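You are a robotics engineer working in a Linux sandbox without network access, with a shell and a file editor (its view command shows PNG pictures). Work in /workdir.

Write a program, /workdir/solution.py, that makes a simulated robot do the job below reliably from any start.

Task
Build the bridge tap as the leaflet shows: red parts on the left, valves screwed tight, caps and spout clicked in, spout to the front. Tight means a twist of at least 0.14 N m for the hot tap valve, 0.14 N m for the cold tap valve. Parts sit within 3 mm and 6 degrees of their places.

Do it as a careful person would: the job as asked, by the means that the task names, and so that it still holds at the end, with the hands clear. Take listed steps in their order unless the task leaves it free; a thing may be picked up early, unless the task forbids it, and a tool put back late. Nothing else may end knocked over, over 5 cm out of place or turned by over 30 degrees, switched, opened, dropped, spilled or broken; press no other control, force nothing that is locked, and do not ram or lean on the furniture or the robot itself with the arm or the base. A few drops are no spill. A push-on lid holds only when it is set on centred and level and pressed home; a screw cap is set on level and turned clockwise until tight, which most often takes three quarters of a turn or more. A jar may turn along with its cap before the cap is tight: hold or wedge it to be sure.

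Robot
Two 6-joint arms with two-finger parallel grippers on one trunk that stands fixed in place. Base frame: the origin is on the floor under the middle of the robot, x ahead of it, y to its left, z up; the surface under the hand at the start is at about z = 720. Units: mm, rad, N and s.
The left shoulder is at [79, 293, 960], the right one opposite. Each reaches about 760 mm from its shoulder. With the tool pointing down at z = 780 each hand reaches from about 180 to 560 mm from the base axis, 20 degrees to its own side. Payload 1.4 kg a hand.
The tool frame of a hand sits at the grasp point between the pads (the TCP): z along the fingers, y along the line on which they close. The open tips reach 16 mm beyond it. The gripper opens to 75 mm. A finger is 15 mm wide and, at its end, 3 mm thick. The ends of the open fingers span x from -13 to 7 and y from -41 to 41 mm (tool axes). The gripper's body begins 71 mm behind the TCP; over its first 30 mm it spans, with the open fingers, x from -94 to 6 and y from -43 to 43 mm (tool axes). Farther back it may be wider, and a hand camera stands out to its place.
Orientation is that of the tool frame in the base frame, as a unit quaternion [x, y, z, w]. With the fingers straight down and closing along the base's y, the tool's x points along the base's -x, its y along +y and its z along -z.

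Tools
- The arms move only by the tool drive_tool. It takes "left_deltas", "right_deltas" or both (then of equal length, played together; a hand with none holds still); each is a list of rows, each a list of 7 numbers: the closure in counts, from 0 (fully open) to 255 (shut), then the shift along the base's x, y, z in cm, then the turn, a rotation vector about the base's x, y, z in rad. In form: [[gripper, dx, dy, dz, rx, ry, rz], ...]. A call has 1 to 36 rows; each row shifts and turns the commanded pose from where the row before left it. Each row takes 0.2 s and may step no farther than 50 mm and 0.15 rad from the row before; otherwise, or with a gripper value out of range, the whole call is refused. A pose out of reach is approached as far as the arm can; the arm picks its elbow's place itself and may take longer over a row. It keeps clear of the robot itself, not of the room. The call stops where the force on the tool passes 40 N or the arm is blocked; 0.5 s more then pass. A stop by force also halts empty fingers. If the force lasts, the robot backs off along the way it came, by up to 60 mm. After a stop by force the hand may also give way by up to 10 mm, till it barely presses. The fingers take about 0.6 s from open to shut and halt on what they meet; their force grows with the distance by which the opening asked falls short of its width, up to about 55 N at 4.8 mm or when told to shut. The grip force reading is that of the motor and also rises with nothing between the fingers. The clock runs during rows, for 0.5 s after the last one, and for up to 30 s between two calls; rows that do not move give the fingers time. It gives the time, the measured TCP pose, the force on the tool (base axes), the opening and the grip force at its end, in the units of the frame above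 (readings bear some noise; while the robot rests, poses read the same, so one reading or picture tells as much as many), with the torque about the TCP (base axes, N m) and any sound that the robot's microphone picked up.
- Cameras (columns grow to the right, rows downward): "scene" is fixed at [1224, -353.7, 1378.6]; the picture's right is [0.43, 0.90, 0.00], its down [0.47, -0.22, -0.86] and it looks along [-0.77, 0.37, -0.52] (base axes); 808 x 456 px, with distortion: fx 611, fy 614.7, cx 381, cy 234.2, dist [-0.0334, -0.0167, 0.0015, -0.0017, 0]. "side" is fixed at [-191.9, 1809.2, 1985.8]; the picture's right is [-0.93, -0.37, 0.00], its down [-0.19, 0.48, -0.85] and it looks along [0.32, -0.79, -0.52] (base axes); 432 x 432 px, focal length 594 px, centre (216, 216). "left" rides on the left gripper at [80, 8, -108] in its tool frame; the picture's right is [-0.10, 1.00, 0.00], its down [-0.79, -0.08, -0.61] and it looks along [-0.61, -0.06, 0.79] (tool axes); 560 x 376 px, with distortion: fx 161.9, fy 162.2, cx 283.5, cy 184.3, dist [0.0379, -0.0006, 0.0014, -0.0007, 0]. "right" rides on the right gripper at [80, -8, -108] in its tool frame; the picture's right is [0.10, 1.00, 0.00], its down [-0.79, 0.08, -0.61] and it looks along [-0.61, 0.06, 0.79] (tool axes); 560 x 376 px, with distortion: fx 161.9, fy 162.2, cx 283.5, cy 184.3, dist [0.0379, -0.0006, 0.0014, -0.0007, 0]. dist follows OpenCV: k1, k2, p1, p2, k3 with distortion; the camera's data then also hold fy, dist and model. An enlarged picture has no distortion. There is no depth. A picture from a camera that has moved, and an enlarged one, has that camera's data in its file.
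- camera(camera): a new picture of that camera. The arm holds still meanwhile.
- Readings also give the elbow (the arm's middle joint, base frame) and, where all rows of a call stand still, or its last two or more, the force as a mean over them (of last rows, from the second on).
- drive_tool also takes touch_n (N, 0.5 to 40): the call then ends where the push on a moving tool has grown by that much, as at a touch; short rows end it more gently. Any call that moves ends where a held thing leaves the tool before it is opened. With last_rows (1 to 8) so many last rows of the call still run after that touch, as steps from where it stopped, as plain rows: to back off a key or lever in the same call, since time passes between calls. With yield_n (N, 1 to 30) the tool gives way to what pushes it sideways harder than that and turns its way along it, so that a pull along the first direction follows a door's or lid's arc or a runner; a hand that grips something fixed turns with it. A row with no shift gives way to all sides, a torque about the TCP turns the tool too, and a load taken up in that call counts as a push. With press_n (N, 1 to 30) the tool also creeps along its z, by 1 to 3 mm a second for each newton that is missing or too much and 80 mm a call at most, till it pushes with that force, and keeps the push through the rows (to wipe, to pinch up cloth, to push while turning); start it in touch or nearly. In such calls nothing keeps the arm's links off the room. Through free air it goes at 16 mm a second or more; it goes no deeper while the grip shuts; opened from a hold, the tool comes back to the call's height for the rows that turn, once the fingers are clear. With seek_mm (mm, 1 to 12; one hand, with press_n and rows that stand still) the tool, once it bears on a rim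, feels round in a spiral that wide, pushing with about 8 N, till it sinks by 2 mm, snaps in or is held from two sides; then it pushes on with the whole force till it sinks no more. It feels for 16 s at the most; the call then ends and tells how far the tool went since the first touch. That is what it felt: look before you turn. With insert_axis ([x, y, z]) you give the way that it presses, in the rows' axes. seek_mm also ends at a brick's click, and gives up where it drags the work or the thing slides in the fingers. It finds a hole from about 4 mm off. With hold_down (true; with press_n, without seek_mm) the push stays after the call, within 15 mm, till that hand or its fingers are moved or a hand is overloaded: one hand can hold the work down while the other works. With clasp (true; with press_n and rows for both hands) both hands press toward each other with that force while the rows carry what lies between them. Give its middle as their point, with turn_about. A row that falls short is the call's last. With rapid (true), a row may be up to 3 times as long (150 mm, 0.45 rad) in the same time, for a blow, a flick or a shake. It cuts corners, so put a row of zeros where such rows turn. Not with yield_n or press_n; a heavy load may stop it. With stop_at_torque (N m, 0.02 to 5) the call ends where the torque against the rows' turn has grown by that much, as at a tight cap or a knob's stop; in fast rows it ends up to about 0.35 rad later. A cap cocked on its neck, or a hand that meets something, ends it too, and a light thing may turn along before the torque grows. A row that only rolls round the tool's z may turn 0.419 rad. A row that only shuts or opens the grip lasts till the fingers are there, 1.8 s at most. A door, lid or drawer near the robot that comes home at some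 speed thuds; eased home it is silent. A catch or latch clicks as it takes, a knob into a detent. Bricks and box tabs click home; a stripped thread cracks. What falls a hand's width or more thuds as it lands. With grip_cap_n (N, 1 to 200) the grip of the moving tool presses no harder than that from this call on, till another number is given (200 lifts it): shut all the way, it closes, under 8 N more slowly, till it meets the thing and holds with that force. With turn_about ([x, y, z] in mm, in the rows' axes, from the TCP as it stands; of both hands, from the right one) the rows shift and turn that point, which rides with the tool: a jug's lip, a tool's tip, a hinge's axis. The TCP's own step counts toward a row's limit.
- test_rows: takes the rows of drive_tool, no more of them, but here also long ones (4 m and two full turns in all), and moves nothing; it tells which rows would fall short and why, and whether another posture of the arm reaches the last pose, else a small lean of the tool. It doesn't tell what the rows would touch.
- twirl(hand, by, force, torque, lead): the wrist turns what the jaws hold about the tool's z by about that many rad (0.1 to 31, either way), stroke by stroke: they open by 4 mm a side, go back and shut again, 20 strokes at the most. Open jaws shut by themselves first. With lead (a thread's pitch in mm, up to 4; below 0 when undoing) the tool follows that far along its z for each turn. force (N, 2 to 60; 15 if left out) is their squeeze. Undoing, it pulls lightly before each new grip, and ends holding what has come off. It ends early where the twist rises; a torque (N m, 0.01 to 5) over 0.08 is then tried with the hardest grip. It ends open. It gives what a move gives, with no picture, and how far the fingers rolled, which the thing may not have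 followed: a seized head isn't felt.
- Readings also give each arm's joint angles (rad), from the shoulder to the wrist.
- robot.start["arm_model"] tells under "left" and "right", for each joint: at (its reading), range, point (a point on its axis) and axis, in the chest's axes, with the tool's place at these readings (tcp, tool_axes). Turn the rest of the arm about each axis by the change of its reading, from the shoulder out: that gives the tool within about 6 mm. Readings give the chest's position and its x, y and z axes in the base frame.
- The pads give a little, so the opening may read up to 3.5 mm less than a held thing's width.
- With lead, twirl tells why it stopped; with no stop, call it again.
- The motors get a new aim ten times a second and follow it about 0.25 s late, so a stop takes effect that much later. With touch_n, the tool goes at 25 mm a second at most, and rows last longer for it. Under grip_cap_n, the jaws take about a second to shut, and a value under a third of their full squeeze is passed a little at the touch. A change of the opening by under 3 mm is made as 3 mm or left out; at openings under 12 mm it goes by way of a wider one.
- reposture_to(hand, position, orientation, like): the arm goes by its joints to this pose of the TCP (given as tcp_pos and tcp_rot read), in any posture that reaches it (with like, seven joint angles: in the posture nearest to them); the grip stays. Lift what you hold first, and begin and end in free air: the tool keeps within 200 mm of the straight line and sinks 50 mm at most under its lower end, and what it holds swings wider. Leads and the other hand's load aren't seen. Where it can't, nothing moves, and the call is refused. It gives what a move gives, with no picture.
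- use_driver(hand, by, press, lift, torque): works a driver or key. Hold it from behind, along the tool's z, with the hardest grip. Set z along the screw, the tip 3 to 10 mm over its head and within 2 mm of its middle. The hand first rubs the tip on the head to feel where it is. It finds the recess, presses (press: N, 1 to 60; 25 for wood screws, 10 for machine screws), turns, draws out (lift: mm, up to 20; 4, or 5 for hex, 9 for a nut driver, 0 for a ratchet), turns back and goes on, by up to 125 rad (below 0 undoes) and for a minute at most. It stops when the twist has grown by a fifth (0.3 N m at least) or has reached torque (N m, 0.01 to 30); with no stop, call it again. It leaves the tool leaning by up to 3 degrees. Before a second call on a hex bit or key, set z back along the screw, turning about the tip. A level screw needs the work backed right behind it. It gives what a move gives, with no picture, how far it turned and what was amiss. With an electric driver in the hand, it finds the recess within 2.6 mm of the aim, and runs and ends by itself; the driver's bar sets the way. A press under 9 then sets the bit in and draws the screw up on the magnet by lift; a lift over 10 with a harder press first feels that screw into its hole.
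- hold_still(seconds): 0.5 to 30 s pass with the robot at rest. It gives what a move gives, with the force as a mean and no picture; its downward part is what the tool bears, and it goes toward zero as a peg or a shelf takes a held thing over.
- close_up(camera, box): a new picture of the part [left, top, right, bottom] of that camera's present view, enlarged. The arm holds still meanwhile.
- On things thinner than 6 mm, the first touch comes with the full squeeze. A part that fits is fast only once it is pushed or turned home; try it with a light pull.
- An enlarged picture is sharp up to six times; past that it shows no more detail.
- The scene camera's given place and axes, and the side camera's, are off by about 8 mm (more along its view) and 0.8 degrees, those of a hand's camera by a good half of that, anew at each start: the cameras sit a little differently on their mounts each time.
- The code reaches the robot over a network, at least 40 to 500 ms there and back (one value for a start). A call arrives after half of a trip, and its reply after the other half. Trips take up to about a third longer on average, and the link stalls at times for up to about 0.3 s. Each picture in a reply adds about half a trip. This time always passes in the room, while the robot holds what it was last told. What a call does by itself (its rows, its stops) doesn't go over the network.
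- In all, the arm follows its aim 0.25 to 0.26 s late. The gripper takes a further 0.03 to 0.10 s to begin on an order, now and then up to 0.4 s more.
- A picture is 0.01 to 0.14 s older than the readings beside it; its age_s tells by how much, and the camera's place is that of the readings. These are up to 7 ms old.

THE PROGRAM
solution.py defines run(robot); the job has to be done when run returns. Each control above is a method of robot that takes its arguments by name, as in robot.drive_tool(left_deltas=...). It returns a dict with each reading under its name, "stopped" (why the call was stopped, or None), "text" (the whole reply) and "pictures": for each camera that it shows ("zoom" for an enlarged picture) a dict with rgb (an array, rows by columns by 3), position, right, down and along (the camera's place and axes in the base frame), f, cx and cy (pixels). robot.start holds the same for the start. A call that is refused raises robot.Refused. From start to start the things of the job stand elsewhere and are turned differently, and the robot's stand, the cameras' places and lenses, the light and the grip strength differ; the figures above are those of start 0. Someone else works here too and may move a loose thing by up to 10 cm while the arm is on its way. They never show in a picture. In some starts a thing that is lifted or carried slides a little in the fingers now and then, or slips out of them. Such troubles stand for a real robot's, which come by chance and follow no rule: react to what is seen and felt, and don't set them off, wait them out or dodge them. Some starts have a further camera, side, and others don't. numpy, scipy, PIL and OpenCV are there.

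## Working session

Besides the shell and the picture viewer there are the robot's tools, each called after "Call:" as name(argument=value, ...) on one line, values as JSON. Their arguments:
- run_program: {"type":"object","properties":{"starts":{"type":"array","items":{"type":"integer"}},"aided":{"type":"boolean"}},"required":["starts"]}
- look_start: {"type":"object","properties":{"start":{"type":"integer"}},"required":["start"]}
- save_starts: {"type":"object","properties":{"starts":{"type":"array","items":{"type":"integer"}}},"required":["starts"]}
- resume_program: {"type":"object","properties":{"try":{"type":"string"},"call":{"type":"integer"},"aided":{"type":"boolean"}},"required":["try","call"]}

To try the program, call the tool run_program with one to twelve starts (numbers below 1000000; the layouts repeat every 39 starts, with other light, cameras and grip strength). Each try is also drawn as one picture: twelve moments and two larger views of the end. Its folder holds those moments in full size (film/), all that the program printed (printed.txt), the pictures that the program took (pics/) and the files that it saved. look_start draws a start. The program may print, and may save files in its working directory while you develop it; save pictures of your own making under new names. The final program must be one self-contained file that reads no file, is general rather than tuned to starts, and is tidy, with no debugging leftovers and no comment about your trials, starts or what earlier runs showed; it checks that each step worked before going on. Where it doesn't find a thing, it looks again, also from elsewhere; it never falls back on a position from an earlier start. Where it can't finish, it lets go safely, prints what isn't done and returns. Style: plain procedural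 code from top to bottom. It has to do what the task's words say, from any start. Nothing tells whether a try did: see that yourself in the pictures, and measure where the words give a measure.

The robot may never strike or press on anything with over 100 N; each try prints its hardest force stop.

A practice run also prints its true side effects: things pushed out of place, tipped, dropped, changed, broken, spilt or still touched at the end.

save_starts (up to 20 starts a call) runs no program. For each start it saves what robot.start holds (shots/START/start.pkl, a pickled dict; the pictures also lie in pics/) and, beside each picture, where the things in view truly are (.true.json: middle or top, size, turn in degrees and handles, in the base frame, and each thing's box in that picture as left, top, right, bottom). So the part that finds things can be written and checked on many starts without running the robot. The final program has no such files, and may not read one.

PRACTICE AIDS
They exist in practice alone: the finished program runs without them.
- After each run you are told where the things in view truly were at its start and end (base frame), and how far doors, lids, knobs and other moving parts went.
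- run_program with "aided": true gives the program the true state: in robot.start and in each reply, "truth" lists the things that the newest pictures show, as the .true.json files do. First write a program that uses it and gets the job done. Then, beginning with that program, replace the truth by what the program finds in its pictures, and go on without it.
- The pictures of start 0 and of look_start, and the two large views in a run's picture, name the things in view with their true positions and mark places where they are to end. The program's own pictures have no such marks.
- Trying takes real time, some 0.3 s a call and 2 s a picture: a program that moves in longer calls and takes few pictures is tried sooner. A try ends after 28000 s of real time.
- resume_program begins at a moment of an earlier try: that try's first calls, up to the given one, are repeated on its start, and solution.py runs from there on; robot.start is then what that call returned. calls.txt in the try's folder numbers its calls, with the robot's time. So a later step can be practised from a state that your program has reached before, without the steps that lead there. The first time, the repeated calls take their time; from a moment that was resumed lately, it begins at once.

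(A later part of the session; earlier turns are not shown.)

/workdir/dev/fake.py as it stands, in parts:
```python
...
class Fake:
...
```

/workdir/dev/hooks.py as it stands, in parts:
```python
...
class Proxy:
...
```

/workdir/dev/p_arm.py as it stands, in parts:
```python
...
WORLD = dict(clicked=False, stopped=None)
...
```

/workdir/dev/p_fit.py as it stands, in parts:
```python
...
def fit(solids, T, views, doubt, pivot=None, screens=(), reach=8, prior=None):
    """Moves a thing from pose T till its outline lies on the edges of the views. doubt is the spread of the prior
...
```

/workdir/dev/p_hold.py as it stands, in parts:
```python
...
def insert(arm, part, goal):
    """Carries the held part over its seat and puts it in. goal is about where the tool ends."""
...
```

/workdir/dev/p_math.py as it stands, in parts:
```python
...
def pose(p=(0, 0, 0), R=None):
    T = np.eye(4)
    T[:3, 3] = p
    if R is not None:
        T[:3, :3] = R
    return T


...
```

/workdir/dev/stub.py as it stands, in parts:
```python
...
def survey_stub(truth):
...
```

```bash
cd /workdir; cp solution.py dev/old/survey_solution.py; cat > solution.py <<'E'
import sys; sys.path.insert(0,'/workdir/dev')
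import hooks, p_main
def run(robot):
    p_main.run(hooks.Proxy(robot))
E
cat > /tmp/fk.py <<'E'
import sys;sys.path.insert(0,'/workdir/dev')
import fake,hooks
from stub import *
import p_fit,p_see,p_hold,p_main,p_start,p_find
ff=lambda solids,T,views,*a,**k:(p_fit.fit(solids,T,views,*a,**k)[0],.7,np.zeros(6))
p_see.fit=p_hold.fit=ff
p_see.slide=lambda *a,**k:[]
r=fake.Fake(int(sys.argv[1]))
def fd():
    WORLD['deck']=pose(np.array([t['centre'] for t in r.start['truth'] if 'oak' in t['name']][0])-[0,0,2]);return True
p_main.find_deck=fd
real=p_find.survey
def sv(w,n,t=False):
    real(w,n,t)
    if not any(p['seated'] for p in WORLD['parts']):
        survey_stub(r.start['truth'])
        for p in WORLD['parts']: p['evidence']=99
    return True
p_main.survey=sv
p_main.run(hooks.Proxy(r))
E
timeout 550 python3 /tmp/fk.py 3 2>&1 | tail; grep -v steer /tmp/fake/log.txt | tail -30 | cut -c1-170
```

```text
Not done: the body and the parts after it are not fitted
[1102 1624] line up 5 off [-3.09 -1.9 ] 7.36 tilt [ 0.43 -0.72  0.01]
[1106 1629] #281 seat 0.70 [0. 0. 0.] held 0.70 [38.7  0.  59.3] at [-1.4 -0.9 29.4]
[1106 1629] line up 6 off [-3.09 -1.9 ] 7.36 tilt [ 0.43 -0.72  0.01]
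[1110 1634] #282 seat 0.70 [0. 0. 0.] held 0.70 [38.7  0.  59.3] at [-1.4 -0.9 29.4]
[1110 1634] line up 7 off [-3.09 -1.9 ] 7.36 tilt [ 0.43 -0.72  0.01]
[1114 1639] #283 seat 0.70 [0. 0. 0.] held 0.70 [38.7  0.  59.3] at [-1.4 -0.9 29.4]
[1114 1639] line up 8 off [-3.09 -1.9 ] 7.36 tilt [ 0.43 -0.72  0.01]
[1118 1644] #284 seat 0.70 [0. 0. 0.] held 0.70 [38.7  0.  59.3] at [-1.4 -0.9 29.4]
[1118 1644] line up 9 off [-3.09 -1.9 ] 7.36 tilt [ 0.43 -0.72  0.01]
[1122 1650] #285 seat 0.70 [0. 0. 0.] held 0.70 [38.7  0.  59.3] at [-1.4 -0.9 29.4]
[1122 1650] line up 10 off [-3.09 -1.9 ] 7.36 tilt [ 0.43 -0.72  0.01]
[1126 1655] #286 seat 0.70 [0. 0. 0.] held 0.70 [38.7  0.  59.3] at [-1.4 -0.9 29.4]
[1126 1655] line up 11 off [-3.09 -1.9 ] 7.36 tilt [ 0.43 -0.72  0.01]
[1130 1660] #287 seat 0.70 [0. 0. 0.] held 0.70 [38.7  0.  59.3] at [-1.4 -0.9 29.4]
[1130 1660] line up 12 off [-3.09 -1.9 ] 7.36 tilt [ 0.43 -0.72  0.01]
[1134 1665] #288 seat 0.70 [0. 0. 0.] held 0.70 [38.7  0.  59.3] at [-1.4 -0.9 29.4]
[1134 1665] line up 13 off [-3.09 -1.9 ] 7.36 tilt [ 0.43 -0.72  0.01]
[1138 1670] #289 seat 0.70 [0. 0. 0.] held 0.70 [38.7  0.  59.3] at [-1.4 -0.9 29.4]
[1138 1670] line up 14 off [-3.09 -1.9 ] 7.36 tilt [ 0.43 -0.72  0.01]
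[1142 1675] #290 seat 0.70 [0. 0. 0.] held 0.70 [38.7  0.  59.3] at [-1.4 -0.9 29.4]
[1142 1675] line up 15 off [-3.09 -1.9 ] 7.36 tilt [ 0.43 -0.72  0.01]
[1146 1680] #291 seat 0.70 [0. 0. 0.] held 0.70 [38.7  0.  59.3] at [-1.4 -0.9 29.4]
[1146 1680] line up 16 off [-3.09 -1.9 ] 7.36 tilt [ 0.43 -0.72  0.01]
[1150 1685] #292 seat 0.70 [0. 0. 0.] held 0.70 [38.7  0.  59.3] at [-1.4 -0.9 29.4]
[1150 1685] line up 17 off [-3.09 -1.9 ] 7.36 tilt [ 0.43 -0.72  0.01]
[1153 1690] MARK lined body cpu 67
[1154 1692] travel right [426.44  56.26 858.59] rows 17 spare 1.98
[1156 1697] #293 hold 0.70 [38.7  0.  59.3]
[1162 1707] #294 body 0.70 [0. 0. 0.]
[1162 1707] travel right [ 270. -470.  988.] rows 25 spare 5.00
```

Call:
run_program(starts=[15,3,8,14,18,26], aided=true)

```text
start 15: the program ran to its end; ended at 1473 s after 826 calls; force stops 0; side effects: none; picture: runs/030_start15/film.png
truly, at the start (base frame, mm): deck flange middle [459.0, 234.0, 744.0], turned -166.0 degrees; deck flange middle [348.0, 290.0, 726.0], turned -139.0 degrees; bridge body middle [428.0, -40.0, 777.0], turned -90.0 degrees; valve shroud middle [328.0, -16.0, 732.0], turned 90.0 degrees; cross handle middle [324.0, -135.0, 728.0], turned 96.0 degrees; valve shroud middle [491.0, -252.0, 750.0], turned 1.0 degrees; cross handle middle [432.0, -388.0, 746.0], turned -78.0 degrees; spout bush middle [463.0, 161.0, 755.0], turned 77.0 degrees; hot tap valve middle [655.0, -235.0, 774.0], turned -90.0 degrees; hot index cap middle [420.0, -235.0, 744.0], turned -90.0 degrees; cold tap valve middle [655.0, -300.0, 774.0], turned -90.0 degrees; cold index cap middle [420.0, -295.0, 744.0], turned -90.0 degrees; swan neck spout middle [611.0, 237.0, 760.0], turned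 110.0 degrees; oak tap deck middle [560.0, -40.0, 770.0], turned -90.0 degrees; tap kit board middle [540.0, -40.0, 740.0], turned -90.0 degrees
truly, at the end (base frame, mm): deck flange middle [560.0, 50.0, 774.0], turned 132.0 degrees; deck flange middle [559.0, -130.0, 774.0], turned 110.0 degrees; bridge body middle [560.0, -40.0, 819.0], turned -90.0 degrees; valve shroud middle [560.0, 50.0, 862.0], turned 148.0 degrees; cross handle middle [324.0, -135.0, 728.0], turned 96.0 degrees; valve shroud middle [560.0, -130.0, 862.0], turned -127.0 degrees; cross handle middle [432.0, -388.0, 746.0], turned -78.0 degrees; spout bush middle [463.0, 161.0, 755.0], turned 77.0 degrees; hot tap valve middle [561.0, 50.0, 864.0], turned -61.0 degrees; hot index cap middle [420.0, -235.0, 744.0], turned -90.0 degrees; cold tap valve middle [559.0, -130.0, 864.0], turned -74.0 degrees; cold index cap middle [420.0, -295.0, 744.0], turned -90.0 degrees; swan neck spout middle [611.0, 237.0, 760.0], turned 112.0 degrees
Not done: the cold shroud and the parts after it are not fitted

start 3: the program ran to its end; ended at 1161 s after 538 calls; force stops 0; side effects: none; picture: runs/030_start3/film.png
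truly, at the start (base frame, mm): deck flange middle [341.0, 222.0, 726.0], turned -173.0 degrees; deck flange middle [437.0, 407.0, 744.0], turned -14.0 degrees; bridge body middle [452.0, -29.0, 777.0], turned -88.0 degrees; valve shroud middle [342.0, -139.0, 732.0], turned 80.0 degrees; cross handle middle [329.0, 51.0, 728.0], turned 11.0 degrees; valve shroud middle [574.0, -197.0, 750.0], turned 28.0 degrees; cross handle middle [395.0, -310.0, 746.0], turned 99.0 degrees; spout bush middle [322.0, 131.0, 737.0], turned 31.0 degrees; hot tap valve middle [655.0, -185.0, 774.0], turned -90.0 degrees; hot index cap middle [420.0, -185.0, 744.0], turned -90.0 degrees; cold tap valve middle [655.0, -250.0, 774.0], turned -90.0 degrees; cold index cap middle [431.0, -229.0, 744.0], turned -73.0 degrees; swan neck spout middle [611.0, 287.0, 760.0], turned 110.0 degrees; oak tap deck middle [560.0, 10.0, 770.0], turned -90.0 degrees; tap kit board middle [540.0, 10.0, 740.0], turned -90.0 degrees
truly, at the end (base frame, mm): deck flange middle [559.0, -81.0, 774.0], turned 108.0 degrees; deck flange middle [559.0, 100.0, 774.0], turned -160.0 degrees; bridge body middle [559.0, 10.0, 819.0], turned -90.0 degrees; valve shroud middle [342.0, -139.0, 732.0], turned 80.0 degrees; cross handle middle [338.0, 54.0, 728.0], turned 8.0 degrees; valve shroud middle [559.0, 101.0, 862.0], turned 178.0 degrees; cross handle middle [395.0, -310.0, 746.0], turned 99.0 degrees; spout bush middle [322.0, 131.0, 737.0], turned 31.0 degrees; hot tap valve middle [559.0, 100.0, 864.0], turned -54.0 degrees; hot index cap middle [420.0, -185.0, 744.0], turned -90.0 degrees; cold tap valve middle [560.0, -80.0, 864.0], turned -72.0 degrees; cold index cap middle [431.0, -229.0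, 744.0], turned -73.0 degrees; swan neck spout middle [611.0, 287.0, 760.0], turned 112.0 degrees
Not done: the cold shroud and the parts after it are not fitted

start 8: the program ran to its end; ended at 1731 s after 809 calls; force stops 0; side effects: none; picture: runs/030_start8/film.png
truly, at the start (base frame, mm): deck flange middle [432.0, 131.0, 744.0], turned 59.0 degrees; deck flange middle [431.0, 342.0, 744.0], turned -146.0 degrees; bridge body middle [373.0, -60.0, 769.0], turned -1.0 degrees; valve shroud middle [355.0, -1.0, 732.0], turned 129.0 degrees; cross handle middle [368.0, -129.0, 743.0], turned 95.0 degrees; valve shroud middle [318.0, -208.0, 732.0], turned 159.0 degrees; cross handle middle [439.0, -362.0, 746.0], turned 162.0 degrees; spout bush middle [321.0, 129.0, 737.0], turned -170.0 degrees; hot tap valve middle [655.0, -185.0, 774.0], turned -90.0 degrees; hot index cap middle [433.0, -197.0, 744.0], turned -68.0 degrees; cold tap valve middle [655.0, -250.0, 774.0], turned -90.0 degrees; cold index cap middle [422.0, -261.0, 744.0], turned 93.0 degrees; swan neck spout middle [611.0, 287.0, 760.0], turned 111.0 degrees; oak tap deck middle [560.0, 10.0, 770.0], turned -90.0 degrees; tap kit board middle [540.0, 10.0, 740.0], turned -90.0 degrees
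truly, at the end (base frame, mm): deck flange middle [560.0, 100.0, 774.0], turned 59.0 degrees; deck flange middle [560.0, -80.0, 774.0], turned 168.0 degrees; bridge body middle [561.0, 10.0, 819.0], turned -90.0 degrees; valve shroud middle [561.0, 100.0, 862.0], turned 100.0 degrees; cross handle middle [561.0, 100.0, 882.0], turned 180.0 degrees; valve shroud middle [560.0, -79.0, 862.0], turned 78.0 degrees; cross handle middle [560.0, -80.0, 882.0], turned 180.0 degrees; spout bush middle [561.0, 10.0, 850.0], turned 159.0 degrees; hot tap valve middle [561.0, 100.0, 864.0], turned -61.0 degrees; hot index cap middle [561.0, 100.0, 897.0], turned -35.0 degrees; cold tap valve middle [560.0, -80.0, 864.0], turned -61.0 degrees; cold index cap middle [560.0, -80.0, 897.0], turned 108.0 degrees; swan neck spout middle [502.0, 11.0, 950.0], turned -91.0 degrees
The tap is built.

start 14: the program ran to its end; ended at 1918 s after 905 calls; force stops 0; side effects: none; picture: runs/030_start14/film.png
truly, at the start (base frame, mm): deck flange middle [415.0, 273.0, 744.0], turned -137.0 degrees; deck flange middle [414.0, 495.0, 744.0], turned -120.0 degrees; bridge body middle [428.0, 110.0, 777.0], turned -90.0 degrees; valve shroud middle [592.0, -163.0, 750.0], turned 159.0 degrees; cross handle middle [355.0, -119.0, 735.0], turned 81.0 degrees; valve shroud middle [495.0, -157.0, 750.0], turned 86.0 degrees; cross handle middle [427.0, -269.0, 746.0], turned 82.0 degrees; spout bush middle [264.0, 122.0, 734.0], turned -102.0 degrees; hot tap valve middle [655.0, -85.0, 774.0], turned -90.0 degrees; hot index cap middle [437.0, -71.0, 744.0], turned 165.0 degrees; cold tap valve middle [655.0, -150.0, 774.0], turned -90.0 degrees; cold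 index cap middle [420.0, -145.0, 744.0], turned -90.0 degrees; swan neck spout middle [611.0, 387.0, 760.0], turned 110.0 degrees; oak tap deck middle [560.0, 110.0, 770.0], turned -90.0 degrees; tap kit board middle [540.0, 110.0, 740.0], turned -90.0 degrees
truly, at the end (base frame, mm): deck flange middle [560.0, 21.0, 774.0], turned -122.0 degrees; deck flange middle [561.0, 201.0, 774.0], turned -165.0 degrees; bridge body middle [560.0, 111.0, 819.0], turned -90.0 degrees; valve shroud middle [561.0, 201.0, 862.0], turned -89.0 degrees; cross handle middle [351.0, -119.0, 734.0], turned 80.0 degrees; valve shroud middle [495.0, -157.0, 750.0], turned 86.0 degrees; cross handle middle [427.0, -269.0, 746.0], turned 82.0 degrees; spout bush middle [264.0, 122.0, 734.0], turned -102.0 degrees; hot tap valve middle [561.0, 201.0, 864.0], turned -52.0 degrees; hot index cap middle [437.0, -71.0, 744.0], turned 165.0 degrees; cold tap valve middle [560.0, 21.0, 864.0], turned -75.0 degrees; cold index cap middle [420.0, -145.0, 744.0], turned -90.0 degrees; swan neck spout middle [611.0, 387.0, 760.0], turned 112.0 degrees
Not done: the hot shroud and the parts after it are not fitted

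start 18: the program ran to its end; ended at 184 s after 94 calls; force stops 0; side effects: none; picture: runs/030_start18/film.png
truly, at the start (base frame, mm): deck flange middle [422.0, 184.0, 726.0], turned -54.0 degrees; deck flange middle [516.0, 338.0, 744.0], turned 19.0 degrees; bridge body middle [446.0, -8.0, 769.0], turned -113.0 degrees; valve shroud middle [513.0, -165.0, 750.0], turned -167.0 degrees; cross handle middle [453.0, -251.0, 735.0], turned 23.0 degrees; valve shroud middle [572.0, -306.0, 750.0], turned -17.0 degrees; cross handle middle [510.0, -389.0, 746.0], turned 110.0 degrees; spout bush middle [496.0, 186.0, 755.0], turned -122.0 degrees; hot tap valve middle [755.0, -235.0, 774.0], turned -90.0 degrees; hot index cap middle [520.0, -235.0, 744.0], turned -90.0 degrees; cold tap valve middle [755.0, -300.0, 774.0], turned -90.0 degrees; cold index cap middle [520.0, -295.0, 744.0], turned -90.0 degrees; swan neck spout middle [711.0, 237.0, 760.0], turned 110.0 degrees; tap kit board middle [640.0, -40.0, 740.0], turned -90.0 degrees; oak tap deck middle [660.0, -40.0, 770.0], turned -90.0 degrees
truly, at the end (base frame, mm): deck flange middle [422.0, 184.0, 726.0], turned -54.0 degrees; deck flange middle [660.0, 50.0, 774.0], turned -10.0 degrees; bridge body middle [446.0, -8.0, 769.0], turned -113.0 degrees; valve shroud middle [513.0, -165.0, 750.0], turned -167.0 degrees; cross handle middle [453.0, -251.0, 735.0], turned 24.0 degrees; valve shroud middle [572.0, -306.0, 750.0], turned -17.0 degrees; cross handle middle [510.0, -389.0, 746.0], turned 110.0 degrees; spout bush middle [496.0, 186.0, 755.0], turned -122.0 degrees; hot tap valve middle [755.0, -235.0, 774.0], turned -90.0 degrees; hot index cap middle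 [520.0, -235.0, 744.0], turned -90.0 degrees; cold tap valve middle [755.0, -300.0, 774.0], turned -90.0 degrees; cold index cap middle [520.0, -295.0, 744.0], turned -90.0 degrees; swan neck spout middle [711.0, 237.0, 760.0], turned 110.0 degrees
Not done: the cold flange and the parts after it are not fitted

start 26: the program ran to its end; ended at 729 s after 370 calls; force stops 0; side effects: none; picture: runs/030_start26/film.png
truly, at the start (base frame, mm): deck flange middle [425.0, 266.0, 726.0], turned 7.0 degrees; deck flange middle [557.0, 321.0, 744.0], turned -141.0 degrees; bridge body middle [389.0, 9.0, 738.0], turned -72.0 degrees; valve shroud middle [426.0, -142.0, 732.0], turned -156.0 degrees; cross handle middle [546.0, -86.0, 746.0], turned -102.0 degrees; valve shroud middle [454.0, -222.0, 732.0], turned -126.0 degrees; cross handle middle [523.0, -359.0, 746.0], turned 127.0 degrees; spout bush middle [493.0, 171.0, 755.0], turned -139.0 degrees; hot tap valve middle [755.0, -185.0, 774.0], turned -90.0 degrees; hot index cap middle [520.0, -185.0, 744.0], turned -90.0 degrees; cold tap valve middle [755.0, -250.0, 774.0], turned -90.0 degrees; cold index cap middle [520.0, -245.0, 744.0], turned -90.0 degrees; swan neck spout middle [711.0, 287.0, 760.0], turned 111.0 degrees; tap kit board middle [640.0, 10.0, 740.0], turned -90.0 degrees; oak tap deck middle [660.0, 10.0, 770.0], turned -90.0 degrees
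truly, at the end (base frame, mm): deck flange middle [659.0, 100.0, 774.0], turned -9.0 degrees; deck flange middle [423.0, -24.0, 741.0], turned 172.0 degrees; bridge body middle [389.0, 9.0, 738.0], turned -72.0 degrees; valve shroud middle [426.0, -142.0, 732.0], turned -156.0 degrees; cross handle middle [546.0, -86.0, 746.0], turned -102.0 degrees; valve shroud middle [454.0, -222.0, 732.0], turned -126.0 degrees; cross handle middle [523.0, -359.0, 746.0], turned 127.0 degrees; spout bush middle [493.0, 171.0, 755.0], turned -139.0 degrees; hot tap valve middle [755.0, -185.0, 774.0], turned -90.0 degrees; hot index cap middle [520.0, -185.0, 744.0], turned -90.0 degrees; cold tap valve middle [755.0, -250.0, 774.0], turned -90.0 degrees; cold index cap middle [520.0, -245.0, 744.0], turned -90.0 degrees; swan neck spout middle [711.0, 287.0, 760.0], turned 111.0 degrees
Not done: the cold flange and the parts after it are not fitted
```

```bash
cd /workdir/runs; cat > /workdir/lg.sh <<'E'
#!/bin/bash
# lg.sh RUN_START [from_call] [to_call] [exclude regex]
awk -v a=${2:-0} -v b=${3:-99999} '{c=substr($1,2)+0; if(c>=a&&c<=b) print}' /workdir/runs/$1/log.txt | grep -Ev "${4:- steer }" | sed 's/  */ /g' | cut -c1-${W:-170}
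E
chmod +x /workdir/lg.sh; for s in 18 26; do echo == $s; /workdir/lg.sh 030_start$s | grep -E "MARK|PLAN|SURVEY|LOST|MOVED|gripped|REPLY"; done; grep SURVEY 030_start18/log.txt
```

```text
== 18
[34 76] MARK calibrated cpu 9
[67 124] SURVEY [('hot flange', (67, array([831., 21., 740.]), 33)), ('cold flange', (172, array([523., 350., 742.]), 0)), ('body', False), ('hot valve', (73, array([ 780
[67 124] MARK hot flange cpu 38
[67 124] PLAN hot flange -0.62 left None 0 (np.int64(0), np.int64(13)) -0.26 -0.35
[74 144] gripped hot flange 52.50 54
[82 160] MARK lined hot flange cpu 39
[93 178] WORK MOVED [-7.98 2.28 0. ]
[93 178] MARK cold flange cpu 40
[93 178] PLAN cold flange -inf left None 14 (np.int64(0), np.int64(0)) -inf -inf
== 26
[34 76] MARK calibrated cpu 8
[57 118] SURVEY [('hot flange', (203, array([542., 323., 740.]), 0)), ('cold flange', False), ('body', False), ('hot valve', (72, array([ 740., -184., 770.]), 0)), ('cold
[57 118] MARK hot flange cpu 28
[57 118] PLAN hot flange -6.57 left [400.18 -18.69 718.24] 14 (np.int64(0), np.int64(7)) -0.04 -inf
[65 138] gripped hot flange 52.20 54
[77 161] MARK hot flange cpu 29
[91 196] SURVEY [('hot flange', False), ('cold flange', False), ('body', False), ('hot valve', (72, array([ 740., -184., 770.]), 0)), ('cold valve', (65, array([ 743., -2
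[191 347] SURVEY [('hot flange', (184, array([409., 267., 723.]), 0)), ('cold flange', False), ('body', (78, array([372., 9., 737.]), 89)), ('hot valve', (72, array([ 740
[191 347] PLAN hot flange -9.51 left [250.18 -18.69 718.24] 14 (np.int64(0), np.int64(6)) -0.01 -inf
[198 367] gripped hot flange 52.50 54
[207 385] MARK hot flange cpu 127
[207 385] PLAN hot flange -0.52 left None 0 (np.int64(0), np.int64(12)) -0.21 -0.31
[214 399] gripped hot flange 52.80 54
[220 412] MARK lined hot flange cpu 128
[225 419] WORK MOVED [-9.49 2.56 0. ]
[229 424] MARK cold flange cpu 128
[248 475] SURVEY [('cold flange', False), ('body', (78, array([372., 9., 737.]), 89)), ('hot valve', (72, array([ 740., -184., 770.]), 0)), ('cold valve', (65, array([ 74
[369 721] SURVEY [('cold flange', False), ('body', (78, array([372., 9., 737.]), 89)), ('hot valve', (72, array([ 740., -184., 770.]), 0)), ('cold valve', (65, array([ 74
[67 124] SURVEY [('hot flange', (67, array([831.,  21., 740.]), 33)), ('cold flange', (172, array([523., 350., 742.]), 0)), ('body', False), ('hot valve', (73, array([ 780., -218.,  768.]), 0)), ('cold valve', (50, array([ 776., -282.,  771.]), 0)), ('hot shroud', (136, array([ 533., -154.,  746.]), 0)), ('cold shroud', (94, array([ 597., -295.,  744.]), 0)), ('hot handle', (123, array([ 532., -376.,  746.]), 0)), ('cold handle', False), ('hot cap', (79, array([ 540., -223.,  743.]), 0)), ('cold cap', (89, array([ 542., -283.,  743.]), 0)), ('bush', (121, array([505., 197., 755.]), 0)), ('spout', (54, array([725., 255., 754.]), 90))]
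```

```bash
cd /workdir/runs; for s in 15 3 14; do echo == $s; W=110 /workdir/lg.sh 030_start$s | grep -E "PLAN|SURVEY|LOST|MOVED|REPLY" | grep -v "REPLY \['stopped: the torque"; done
```

```text
== 15
[64 118] SURVEY [('hot flange', (194, array([471., 213., 739.]), 0)), ('cold flange', False), ('body', (114, a
[64 118] PLAN hot flange -6.56 left [340.18 144.67 716.98] 14 (np.int64(0), np.int64(6)) -0.22 -inf
[79 149] PLAN hot flange -0.33 left None 0 (np.int64(0), np.int64(10)) -0.13 -0.20
[118 223] SURVEY [('cold flange', False), ('body', (114, array([426., -60., 774.]), 0)), ('hot valve', (101, a
[176 342] SURVEY [('cold flange', (172, array([362., 275., 723.]), 0)), ('body', (114, array([426., -60., 774.
[176 342] PLAN cold flange -6.21 left [250.18 24.67 716.98] 14 (np.int64(0), np.int64(6)) -0.01 -inf
[192 373] PLAN cold flange -0.19 right None 0 (np.int64(1), np.int64(8)) -0.07 -0.12
[221 425] PLAN body -3.80 right None 0 (np.int64(1), np.int64(458)) -1.54 -2.26
[242 457] PLAN hot valve -0.72 right None 0 (np.int64(1), np.int64(22)) -0.29 -0.44
[353 715] REPLY ['stopped in row 14 (left hand): the torque grew by the amount asked; the commanded pose is no
[358 720] REPLY ['stopped in row 5 (left hand): the torque grew by the amount asked; the commanded pose is now
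[362 725] PLAN cold valve -0.53 right None 0 (np.int64(1), np.int64(20)) -0.24 -0.29
[456 946] REPLY ['stopped in row 23 (right hand): the torque grew by the amount asked; the commanded pose is n
[469 966] REPLY ['stopped in row 6 (right hand): the torque grew by the amount asked; the commanded pose is no
[473 972] PLAN hot shroud -6.53 right [400.27 -15.33 734.98] 14 (np.int64(1), np.int64(6)) -0.27 -inf
[491 1003] PLAN hot shroud -0.24 left None 0 (np.int64(0), np.int64(11)) -0.10 -0.15
[520 1053] PLAN cold shroud -6.18 right [ 415.27 -115.33 734.98] 14 (np.int64(1), np.int64(6)) -0.01 -inf
[536 1087] PLAN cold shroud -0.17 right None 0 (np.int64(1), np.int64(9)) -0.06 -0.11
[559 1122] PLAN cold shroud -0.19 right None 0 (np.int64(1), np.int64(9)) -0.08 -0.11
[581 1154] PLAN cold shroud -0.19 right None 0 (np.int64(1), np.int64(9)) -0.08 -0.11
[612 1191] PLAN cold shroud -0.19 right None 0 (np.int64(1), np.int64(9)) -0.08 -0.11
[632 1218] PLAN cold shroud -0.19 right None 0 (np.int64(1), np.int64(9)) -0.08 -0.11
[657 1250] PLAN cold shroud -0.19 right None 0 (np.int64(1), np.int64(9)) -0.08 -0.11
[679 1280] PLAN cold shroud -0.19 right None 0 (np.int64(1), np.int64(9)) -0.08 -0.11
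[703 1309] PLAN cold shroud -0.19 right None 0 (np.int64(1), np.int64(9)) -0.08 -0.11
[735 1349] PLAN cold shroud -0.18 right None 0 (np.int64(1), np.int64(9)) -0.07 -0.11
[762 1384] PLAN cold shroud -0.19 right None 0 (np.int64(1), np.int64(9)) -0.08 -0.11
[795 1428] PLAN cold shroud -0.18 right None 0 (np.int64(1), np.int64(9)) -0.07 -0.11
== 3
[64 136] SURVEY [('hot flange', (164, array([324., 228., 728.]), 0)), ('cold flange', (177, array([417., 415.,
[64 136] PLAN hot flange -4.57 left None 0 (np.int64(0), np.int64(5)) -0.04 -4.52
[71 147] SURVEY [('hot flange', (187, array([424., 360., 746.]), 0)), ('cold flange', (164, array([324., 228.,
[71 147] PLAN hot flange -4.57 left None 0 (np.int64(0), np.int64(5)) -0.05 -4.52
[96 195] PLAN cold flange -6.38 left [265.18 29.77 723.87] 14 (np.int64(0), np.int64(7)) -0.08 -inf
[114 232] PLAN cold flange -0.26 right None 0 (np.int64(1), np.int64(9)) -0.10 -0.16
[136 279] PLAN body -3.82 left None 0 (np.int64(0), np.int64(477)) -1.50 -2.33
[159 321] PLAN hot valve -0.74 right None 0 (np.int64(1), np.int64(23)) -0.29 -0.45
[255 558] REPLY ['stopped in row 16 (left hand): the torque grew by the amount asked; the commanded pose is no
[261 565] REPLY ['stopped in row 6 (left hand): the torque grew by the amount asked; the commanded pose is now
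[265 570] PLAN cold valve -0.58 right None 0 (np.int64(1), np.int64(21)) -0.24 -0.34
[375 831] REPLY ['stopped in row 24 (right hand): the torque grew by the amount asked; the commanded pose is n
[382 843] REPLY ['stopped in row 5 (right hand): the torque grew by the amount asked; the commanded pose is no
[386 849] PLAN hot shroud -14.55 right [385.27 9.77 741.87] 14 (np.int64(1), np.int64(6)) -8.33 -inf
[403 888] PLAN hot shroud -0.21 left None 0 (np.int64(0), np.int64(10)) -0.08 -0.13
[456 1003] SURVEY [('cold shroud', False), ('hot handle', (132, array([ 389., -303., 752.]), 0)), ('cold handl
[538 1158] SURVEY [('cold shroud', (41, array([819., 116., 741.]), 88)), ('hot handle', (132, array([ 389., -3
[538 1158] PLAN cold shroud -inf left None 14 (np.int64(0), np.int64(0)) -inf -inf
== 14
[69 154] SURVEY [('hot flange', (193, array([413., 276., 732.]), 0)), ('cold flange', (187, array([409., 499.,
[69 154] PLAN hot flange -0.20 left None 0 (np.int64(0), np.int64(8)) -0.08 -0.13
[95 214] PLAN cold flange -1.14 left None 0 (np.int64(0), np.int64(10)) -0.93 -0.21
[119 266] PLAN body -2.97 left None 0 (np.int64(0), np.int64(455)) -1.20 -1.77
[148 320] PLAN hot valve -2.02 right None 0 (np.int64(1), np.int64(24)) -0.71 -1.32
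[163 357] WORK MOVED [11.18 3.97 0. ]
[223 474] WORK MOVED [-11.07 -5.8 0. ]
[313 738] REPLY ['stopped in row 15 (left hand): the torque grew by the amount asked; the commanded pose is no
[318 745] REPLY ['stopped in row 6 (left hand): the torque grew by the amount asked; the commanded pose is now
[322 752] PLAN cold valve -0.54 right None 0 (np.int64(1), np.int64(21)) -0.22 -0.33
[380 863] WORK MOVED [-0.25 15.07 0. ]
[424 980] WORK MOVED [ 2.77 -13.5 -0. ]
[501 1188] REPLY ['stopped in row 18 (left hand): the torque grew by the amount asked; the commanded pose is n
[511 1204] REPLY ['stopped in row 6 (left hand): the torque grew by the amount asked; the commanded pose is no
[515 1211] PLAN hot shroud -15.91 right [340.27 -13.89 709.15] 14 (np.int64(1), np.int64(9)) -9.67 -inf
[537 1262] PLAN hot shroud -12.36 left [340.27 -13.89 709.15] 14 (np.int64(0), np.int64(6)) -3.17 -inf
[562 1320] PLAN hot shroud -0.18 left None 0 (np.int64(0), np.int64(9)) -0.07 -0.11
[589 1378] PLAN hot shroud -0.18 left None 0 (np.int64(0), np.int64(9)) -0.07 -0.11
[615 1424] PLAN hot shroud -0.19 left None 0 (np.int64(0), np.int64(9)) -0.07 -0.11
[643 1471] PLAN hot shroud -0.19 left None 0 (np.int64(0), np.int64(9)) -0.07 -0.11
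[666 1510] PLAN hot shroud -0.20 left None 0 (np.int64(0), np.int64(9)) -0.08 -0.11
[708 1586] PLAN hot shroud -0.19 left None 0 (np.int64(0), np.int64(9)) -0.07 -0.11
[752 1657] PLAN hot shroud -0.20 left None 0 (np.int64(0), np.int64(9)) -0.08 -0.11
[784 1714] PLAN hot shroud -0.18 left None 0 (np.int64(0), np.int64(9)) -0.07 -0.11
[819 1772] PLAN hot shroud -0.18 left None 0 (np.int64(0), np.int64(9)) -0.07 -0.11
[852 1827] PLAN hot shroud -0.18 left None 0 (np.int64(0), np.int64(9)) -0.07 -0.11
```

```bash
cd /workdir; W=140 ./lg.sh 030_start18 34 67 "steer|travel"; W=140 ./lg.sh 030_start15 536 582 "steer|travel"; cat mont.py
```

```text
[34 76] #17 deck 0.52 [ 0.5 -0.2 0.1]
[34 76] calibrated [8, 7] rms 1.02 deck [673.68 -24.34 766.6 0.02]
[34 76] MARK calibrated cpu 9
[37 82] #18 spot [ 812. -224.]: valve 73 T0 [ 780. -218. 754.]
[38 82] #19 spot [ 540. -154.]: shroud 137 T1 [ 533. -154. 734.]
[39 82] #20 spot [ 544. -224.]: cap 79 T0 [ 540. -223. 737.]
[40 82] #21 spot [ 812. -294.]: valve 51 T0 [ 776. -282. 757.]
[41 82] #22 spot [ 594. -288.]: shroud 95 T1 [ 597. -295. 732.]
[42 82] #23 spot [ 544. -284.]: cap 89 T0 [ 541. -283. 738.]
[43 82] #24 spot [826. -40.]: shroud 30 T33 [841. -21. 728.]
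[44 82] #25 spot [ 756. -200.]: shroud -17 T0 [ 770. -217. 737.]
[45 82] #26 spot [842. 42.]: flange 67 T33 [828. 21. 735.]
[48 95] #27 spot [ 540. -376.]: handle 123 T0 [ 532. -376. 738.]
[49 95] #28 spot [ 842. -274.]: valve 45 T0 [ 777. -281. 756.]
[50 95] #29 spot [ 842. -524.]: shroud -36 T97 [ 885. -539. 737.]
[50 95] #30 spot [ 774. -480.]: cap -45 T180 [ 803. -489. 730.]
[50 95] #31 spot [ 842. -432.]: cap -20 T92 [ 884. -437. 729.]
[50 95] #32 spot [ 808. -506.]: cap -7 T0 [ 845. -516. 719.]
[53 110] #33 find spout 27 [811. 341. 738.]
[54 110] #34 spot [658. 220.]: cap -44 T91 [647. 225. 746.]
[55 110] #35 spot [784. 220.]: handle -64 T0 [795. 234. 737.]
[56 110] #36 spot [540. 84.]: shroud -25 T1 [527. 83. 736.]
[57 110] #37 spot [700. 220.]: cap -39 T100 [703. 227. 748.]
[58 110] #38 spot [524. 210.]: bush 121 T1 [506. 197. 737.]
[59 110] #39 spot [842. 176.]: bush 66 T145 [846. 163. 755.]
[59 110] #40 spot [746. 182.]: shroud -42 T103 [725. 174. 757.]
[59 110] #41 spot [778. 182.]: shroud -41 T103 [726. 174. 757.]
[60 110] #42 spot [824. -30.]: shroud 38 T34 [840. -17. 728.]
[61 110] #43 spot [808. 180.]: bush 59 T146 [846. 170. 755.]
[61 110] #44 spot [710. 172.]: shroud -38 T107 [718. 174. 758.]
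[63 124] #45 find spout 54 [781. 362. 754.]
[64 124] #46 spot [802. 356.]: shroud 20 T35 [802. 335. 728.]
[65 124] #47 spot [670. 242.]: shroud 21 T101 [684. 231. 756.]
[65 124] #48 spot [778. 288.]: cap 5 T89 [756. 292. 747.]
[66 124] #49 spot [532. 352.]: flange 172 T1 [523. 350. 736.]
[67 124] #50 spot [842. 182.]: bush 1 T33 [847. 201. 724.]
[67 124] #51 spot [746. 176.]: cap -12 T89 [722. 170. 747.]
[67 124] #52 spot [778. 236.]: cap 40 T79 [751. 231. 746.]
[67 124] #53 spot [790. 182.]: shroud -20 T103 [746. 198. 757.]
[67 124] #54 spot [716. 174.]: cap -12 T89 [722. 170. 747.]
[67 124] SURVEY [('hot flange', (67, array([831., 21., 740.]), 33)), ('cold flange', (172, array([523., 350., 742.]), 0)), ('body', False), 
[67 124] MARK hot flange cpu 38
[67 124] PLAN hot flange -0.62 left None 0 (np.int64(0), np.int64(13)) -0.26 -0.35
[536 1087] #193 cold shroud 0.62 [ 1.54 1. -0.03]
[536 1087] MARK cold shroud cpu 105
[536 1087] PLAN cold shroud -0.17 right None 0 (np.int64(1), np.int64(9)) -0.06 -0.11
[538 1091] #194 cold shroud 0.78 [ 1.6 -0.59 0.71]
[541 1094] #195 cold shroud 0.78 [-1.25 1.56 0.54]
[543 1097] gripped cold shroud 35.80 37
[546 1106] #196 seat 0.59 [ 2.4 -0.3 1.7] held 0.76 [ 4.4 0.1 21. ] at [-4.2 -0.2 61.6]
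[546 1106] line up 0 off [-8.85 -1.31] 49.58 tilt [ 0.3 -0.17 -0. ]
[551 1114] #197 seat 0.63 [-1. -0.8 -0.7] held 0.72 [ 4.5 0. 20.8] at [ 1.2 0.5 18.4]
[551 1114] line up 1 off [0.12 0.09] 6.35 tilt [ 0.05 0.22 -0. ]
[551 1114] MARK lined cold shroud cpu 106
[553 1115] #198 seat 0.69 [-1.4 -0.2 -0.5] held 0.66 [ 4.9 -0.1 20.4] at [0.5 0.1 2.1]
[555 1117] #199 seat 0.58 [-0.4 0.4 -0.1] held 0.68 [ 4.3 0.1 21. ] at [ 1.6 0.6 -2.3]
[559 1122] #200 seated 0.55 0.84 [ 2.3 0.9 -4.2] yaw 15.3
[559 1122] MARK cold shroud cpu 106
[559 1122] PLAN cold shroud -0.19 right None 0 (np.int64(1), np.int64(9)) -0.08 -0.11
[561 1125] #201 cold shroud 0.78 [2.96 0.38 3.45]
[563 1127] #202 cold shroud 0.72 [-0.88 -0.08 0.2 ]
[565 1130] gripped cold shroud 35.00 37
[568 1136] #203 seat 0.60 [1.4 0.7 1.1] held 0.74 [ 4.2 0.2 20.7] at [-0.5 -0.5 64.7]
[568 1136] line up 0 off [-5.22 -1.79] 52.67 tilt [-0.51 0.46 -0. ]
[571 1141] #204 seat 0.65 [-0.5 -0.8 -0.1] held 0.72 [ 4.4 0.1 20.3] at [ 0.4 0.5 17.3]
[571 1141] line up 1 off [-0.57 0.16] 5.31 tilt [ 0.11 -0.01 -0. ]
[571 1141] MARK lined cold shroud cpu 107
[573 1142] #205 seat 0.68 [-1.4 -0.4 -0.7] held 0.71 [ 4.4 0.1 20.3] at [0.2 0.5 9.8]
[573 1142] press 3 3 1
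[575 1148] #206 seat 0.59 [0.3 0.4 2.5] held 0.56 [ 4.2 0.2 20.2] at [ 1.5 0.8 -2. ]
[577 1149] #207 seat 0.59 [-0.6 0.6 -1.8] held 0.66 [ 4.2 0.2 20.2] at [ 1.6 0.8 -2.2]
[581 1154] #208 seated 0.50 0.83 [ 2.4 1.2 -4.3] yaw 0.1
[581 1154] MARK cold shroud cpu 108
[581 1154] PLAN cold shroud -0.19 right None 0 (np.int64(1), np.int64(9)) -0.08 -0.11
import sys
from PIL import Image
# usage: mont.py out cols [rot] [scale=x] files...
a=sys.argv[1:]; out=a.pop(0); cols=int(a.pop(0)); rot=False; sc=1
if a[0]=='rot': rot=True; a.pop(0)
if a[0].startswith('scale='): sc=float(a.pop(0)[6:])
ims=[Image.open(f).convert('RGB') for f in a]
if rot: ims=[i.rotate(180) for i in ims]
if sc!=1: ims=[i.resize((int(i.width*sc),int(i.height*sc)),Image.LANCZOS) for i in ims]
w=max(i.width for i in ims);h=max(i.height for i in ims)
W=Image.new('RGB',(w*cols,h*((len(ims)+cols-1)//cols)))
from PIL import ImageDraw
for k,i in enumerate(ims):
    W.paste(i,((k%cols)*w,(k//cols)*h))
    ImageDraw.Draw(W).text(((k%cols)*w+2,(k//cols)*h+2),a[k].split('/')[-1][:-4],fill=(0,255,255))
W.save(out)
```

```bash
cd /workdir; V=runs/030_start15/v; python3 mont.py /tmp/m.png 3 $V/197.jpg $V/199.jpg $V/200.jpg $V/205.jpg $V/207.jpg $V/208.jpg; ls runs/030_start18/pics | sed -n 1,200p | tr '\n' ' ' | cut -c1-600
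```

```text
000_left.json 000_left.png 000_right.json 000_right.png 000_scene.json 000_scene.png 000_side.json 000_side.png 001_zoom.json 001_zoom.png 003_zoom.json 003_zoom.png 006_zoom.json 006_zoom.png 008_zoom.json 008_zoom.png 011_zoom.json 011_zoom.png 013_zoom.json 013_zoom.png 016_zoom.json 016_zoom.png 018_zoom.json 018_zoom.png 021_zoom.json 021_zoom.png 023_zoom.json 023_zoom.png 028_zoom.json 028_zoom.png 030_zoom.json 030_zoom.png 033_zoom.json 033_zoom.png 035_zoom.json 035_zoom.png 038_zoom.json 038_zoom.png 040_zoom.json 040_zoom.png 043_zoom.json 043_zoom.png 046_zoom.json 046_zoom.png 04
```

View /tmp/m.png

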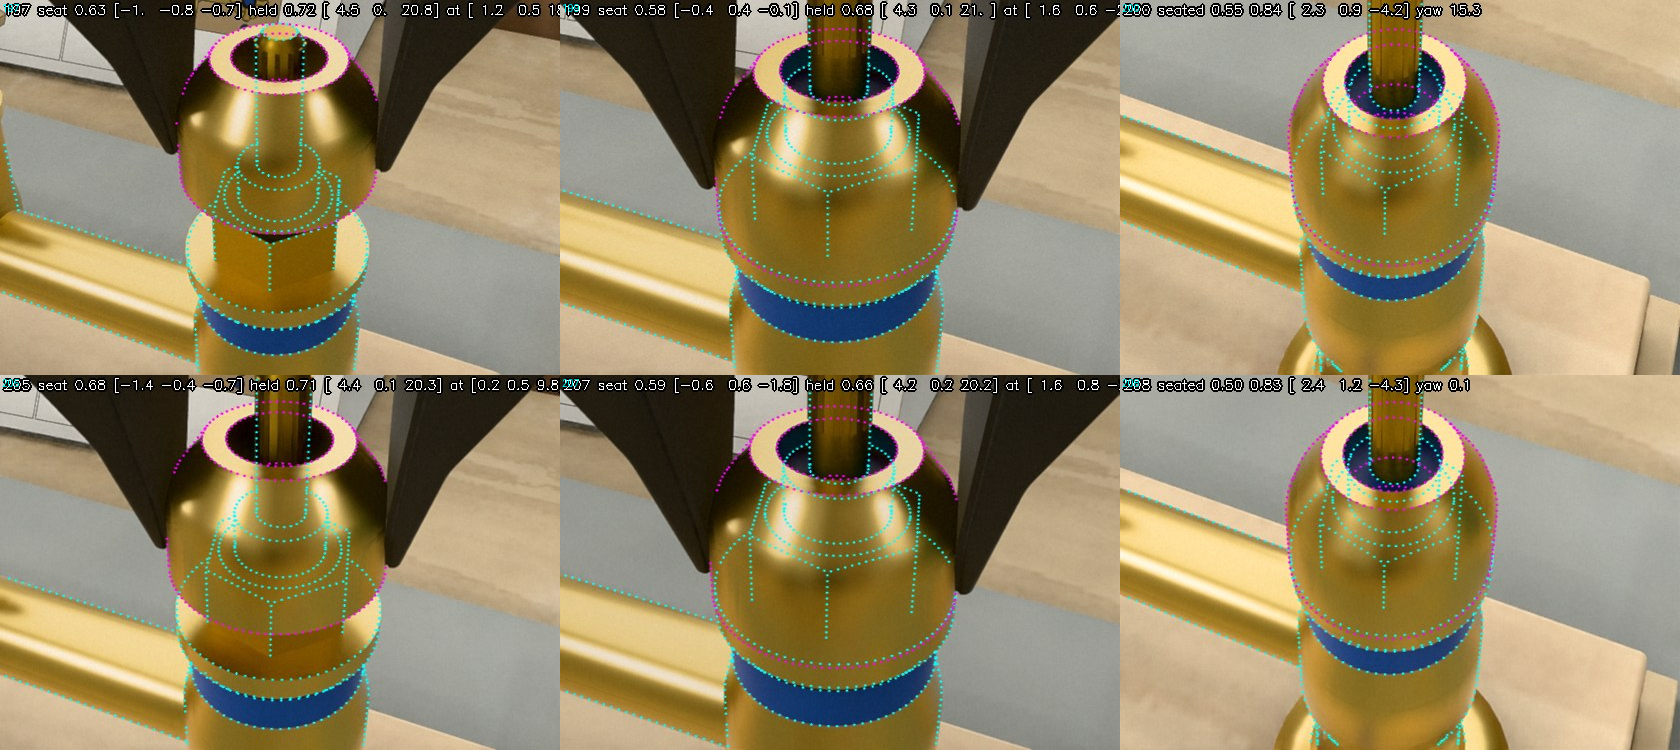

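```bash
cd /workdir; python3 - <<'E'
import re,glob,collections
for f in sorted(glob.glob('runs/030_*/log.txt')):
    cur=None;D=collections.OrderedDict()
    for l in open(f):
        m=re.search(r'MARK (?:lined |screw )?(.*) cpu',l)
        if m: cur=m.group(1)
        m=re.search(r'seated (\S+) (\S+) \[(.*?)\]',l)
        if m: D.setdefault(cur,[]).append('%s/%s[%s]'%(m.group(1)[1:],m.group(2)[1:],' '.join(m.group(3).split())))
    print(f)
    for k,v in D.items(): print('  ',k,len(v),*(v if len(v)<4 else v[:2]+v[-2:]))
E
```

```text
runs/030_start14/log.txt
   hot flange 1 .46/.84[1.1 0.1 -2.9]
   cold flange 1 .56/.79[1.3 -0.1 -0.9]
   body 1 .65/.66[0.1 -0.1 -0.3]
   hot valve 17 .51/.43[-0.1 0. 5.8] .59/.06[-11.2 -5.4 6.3] .65/.52[-0. -0.1 0.] .67/.53[-0. -0.1 -0.]
   cold valve 20 .62/.57[-0.1 -0. 5.7] .40/.28[-0.1 15.1 4.5] .66/.40[0. 0. -0.] .68/.41[0. 0.1 -0.]
   hot shroud 10 .60/.76[2.1 -0.9 -3.8] .63/.77[3.4 -0.8 -4.2] .62/.77[2.3 -0.8 -4.] .60/.76[2.7 -1.1 -4.]
runs/030_start15/log.txt
   hot flange 1 .49/.79[1.3 -0.9 -1.5]
   cold flange 1 .40/.78[1.4 0.4 -1.3]
   body 1 .69/.59[0.7 -0.2 -1.3]
   hot valve 16 .59/.59[0.1 0.1 5.1] .61/.42[0.1 -0. 5.3] .59/.66[0. 0. -0.] .58/.66[0. 0. -0.]
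   cold valve 13 .57/.62[-0.3 -0. 6.3] .54/.49[0.1 -0.1 5.7] .65/.49[0.1 0. -0.2] .55/.50[0.1 -0. -0.1]
   hot shroud 1 .62/.63[1.2 -0.9 -1.6]
   cold shroud 11 .55/.84[2.3 0.9 -4.2] .50/.83[2.4 1.2 -4.3] .54/.84[3.4 1.2 -4.6] .54/.83[3.3 1.2 -4.5]
runs/030_start18/log.txt
   hot flange 1 .46/.35[1.4 0.7 -1.4]
runs/030_start26/log.txt
   hot flange 1 .61/.70[1.7 -0.8 -0.8]
runs/030_start3/log.txt
   hot flange 1 .46/.76[-1.2 -0.6 -2.2]
   cold flange 1 .45/.73[0.7 0.5 -1.7]
   body 1 .68/.62[0.4 0.4 -0.7]
   hot valve 13 .56/.51[0.3 -0. 5.2] .54/.50[0.1 -0.1 5.3] .59/.45[-0.1 -0. 0.3] .58/.45[-0. -0.1 0.1]
   cold valve 15 .58/.55[-0. -0.2 5.8] .50/.38[0. 0.1 5.5] .63/.40[-0. 0.1 -0.1] .50/.42[0.1 -0.1 0.1]
   hot shroud 1 .56/.62[1.1 -0.7 -1.7]
runs/030_start8/log.txt
   hot flange 1 .45/.81[1. -1. -1.6]
   cold flange 1 .46/.71[0.9 1.3 -1.5]
   body 1 .57/.57[-0. -0.2 -0.3]
   hot valve 14 .56/.49[0.2 -0.2 5.6] .60/.52[0.1 -0.1 5.4] .63/.42[0.1 0.1 0.2] .73/.47[-0. 0. 0.1]
   cold valve 14 .57/.50[-0. -0.1 5.9] .46/.34[0.2 0. 5.7] .60/.39[0. 0. 0.] .45/.33[0.2 -0. -0.3]
   hot shroud 1 .61/.66[1.1 -1. -1.6]
   cold shroud 1 .58/.46[0.9 -1.6 -0.8]
   hot handle 1 .51/.56[-0.6 0.8 0.5]
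   cold handle 1 .49/.52[-0.1 -0.1 -0.4]
   hot cap 1 .49/.77[0.6 -0.3 0.6]
   cold cap 1 .50/.82[0.7 0.2 0.6]
   bush 1 .55/.68[0.1 -0. 0.2]
   spout 1 .38/.60[0.3 -0.1 0.]
```

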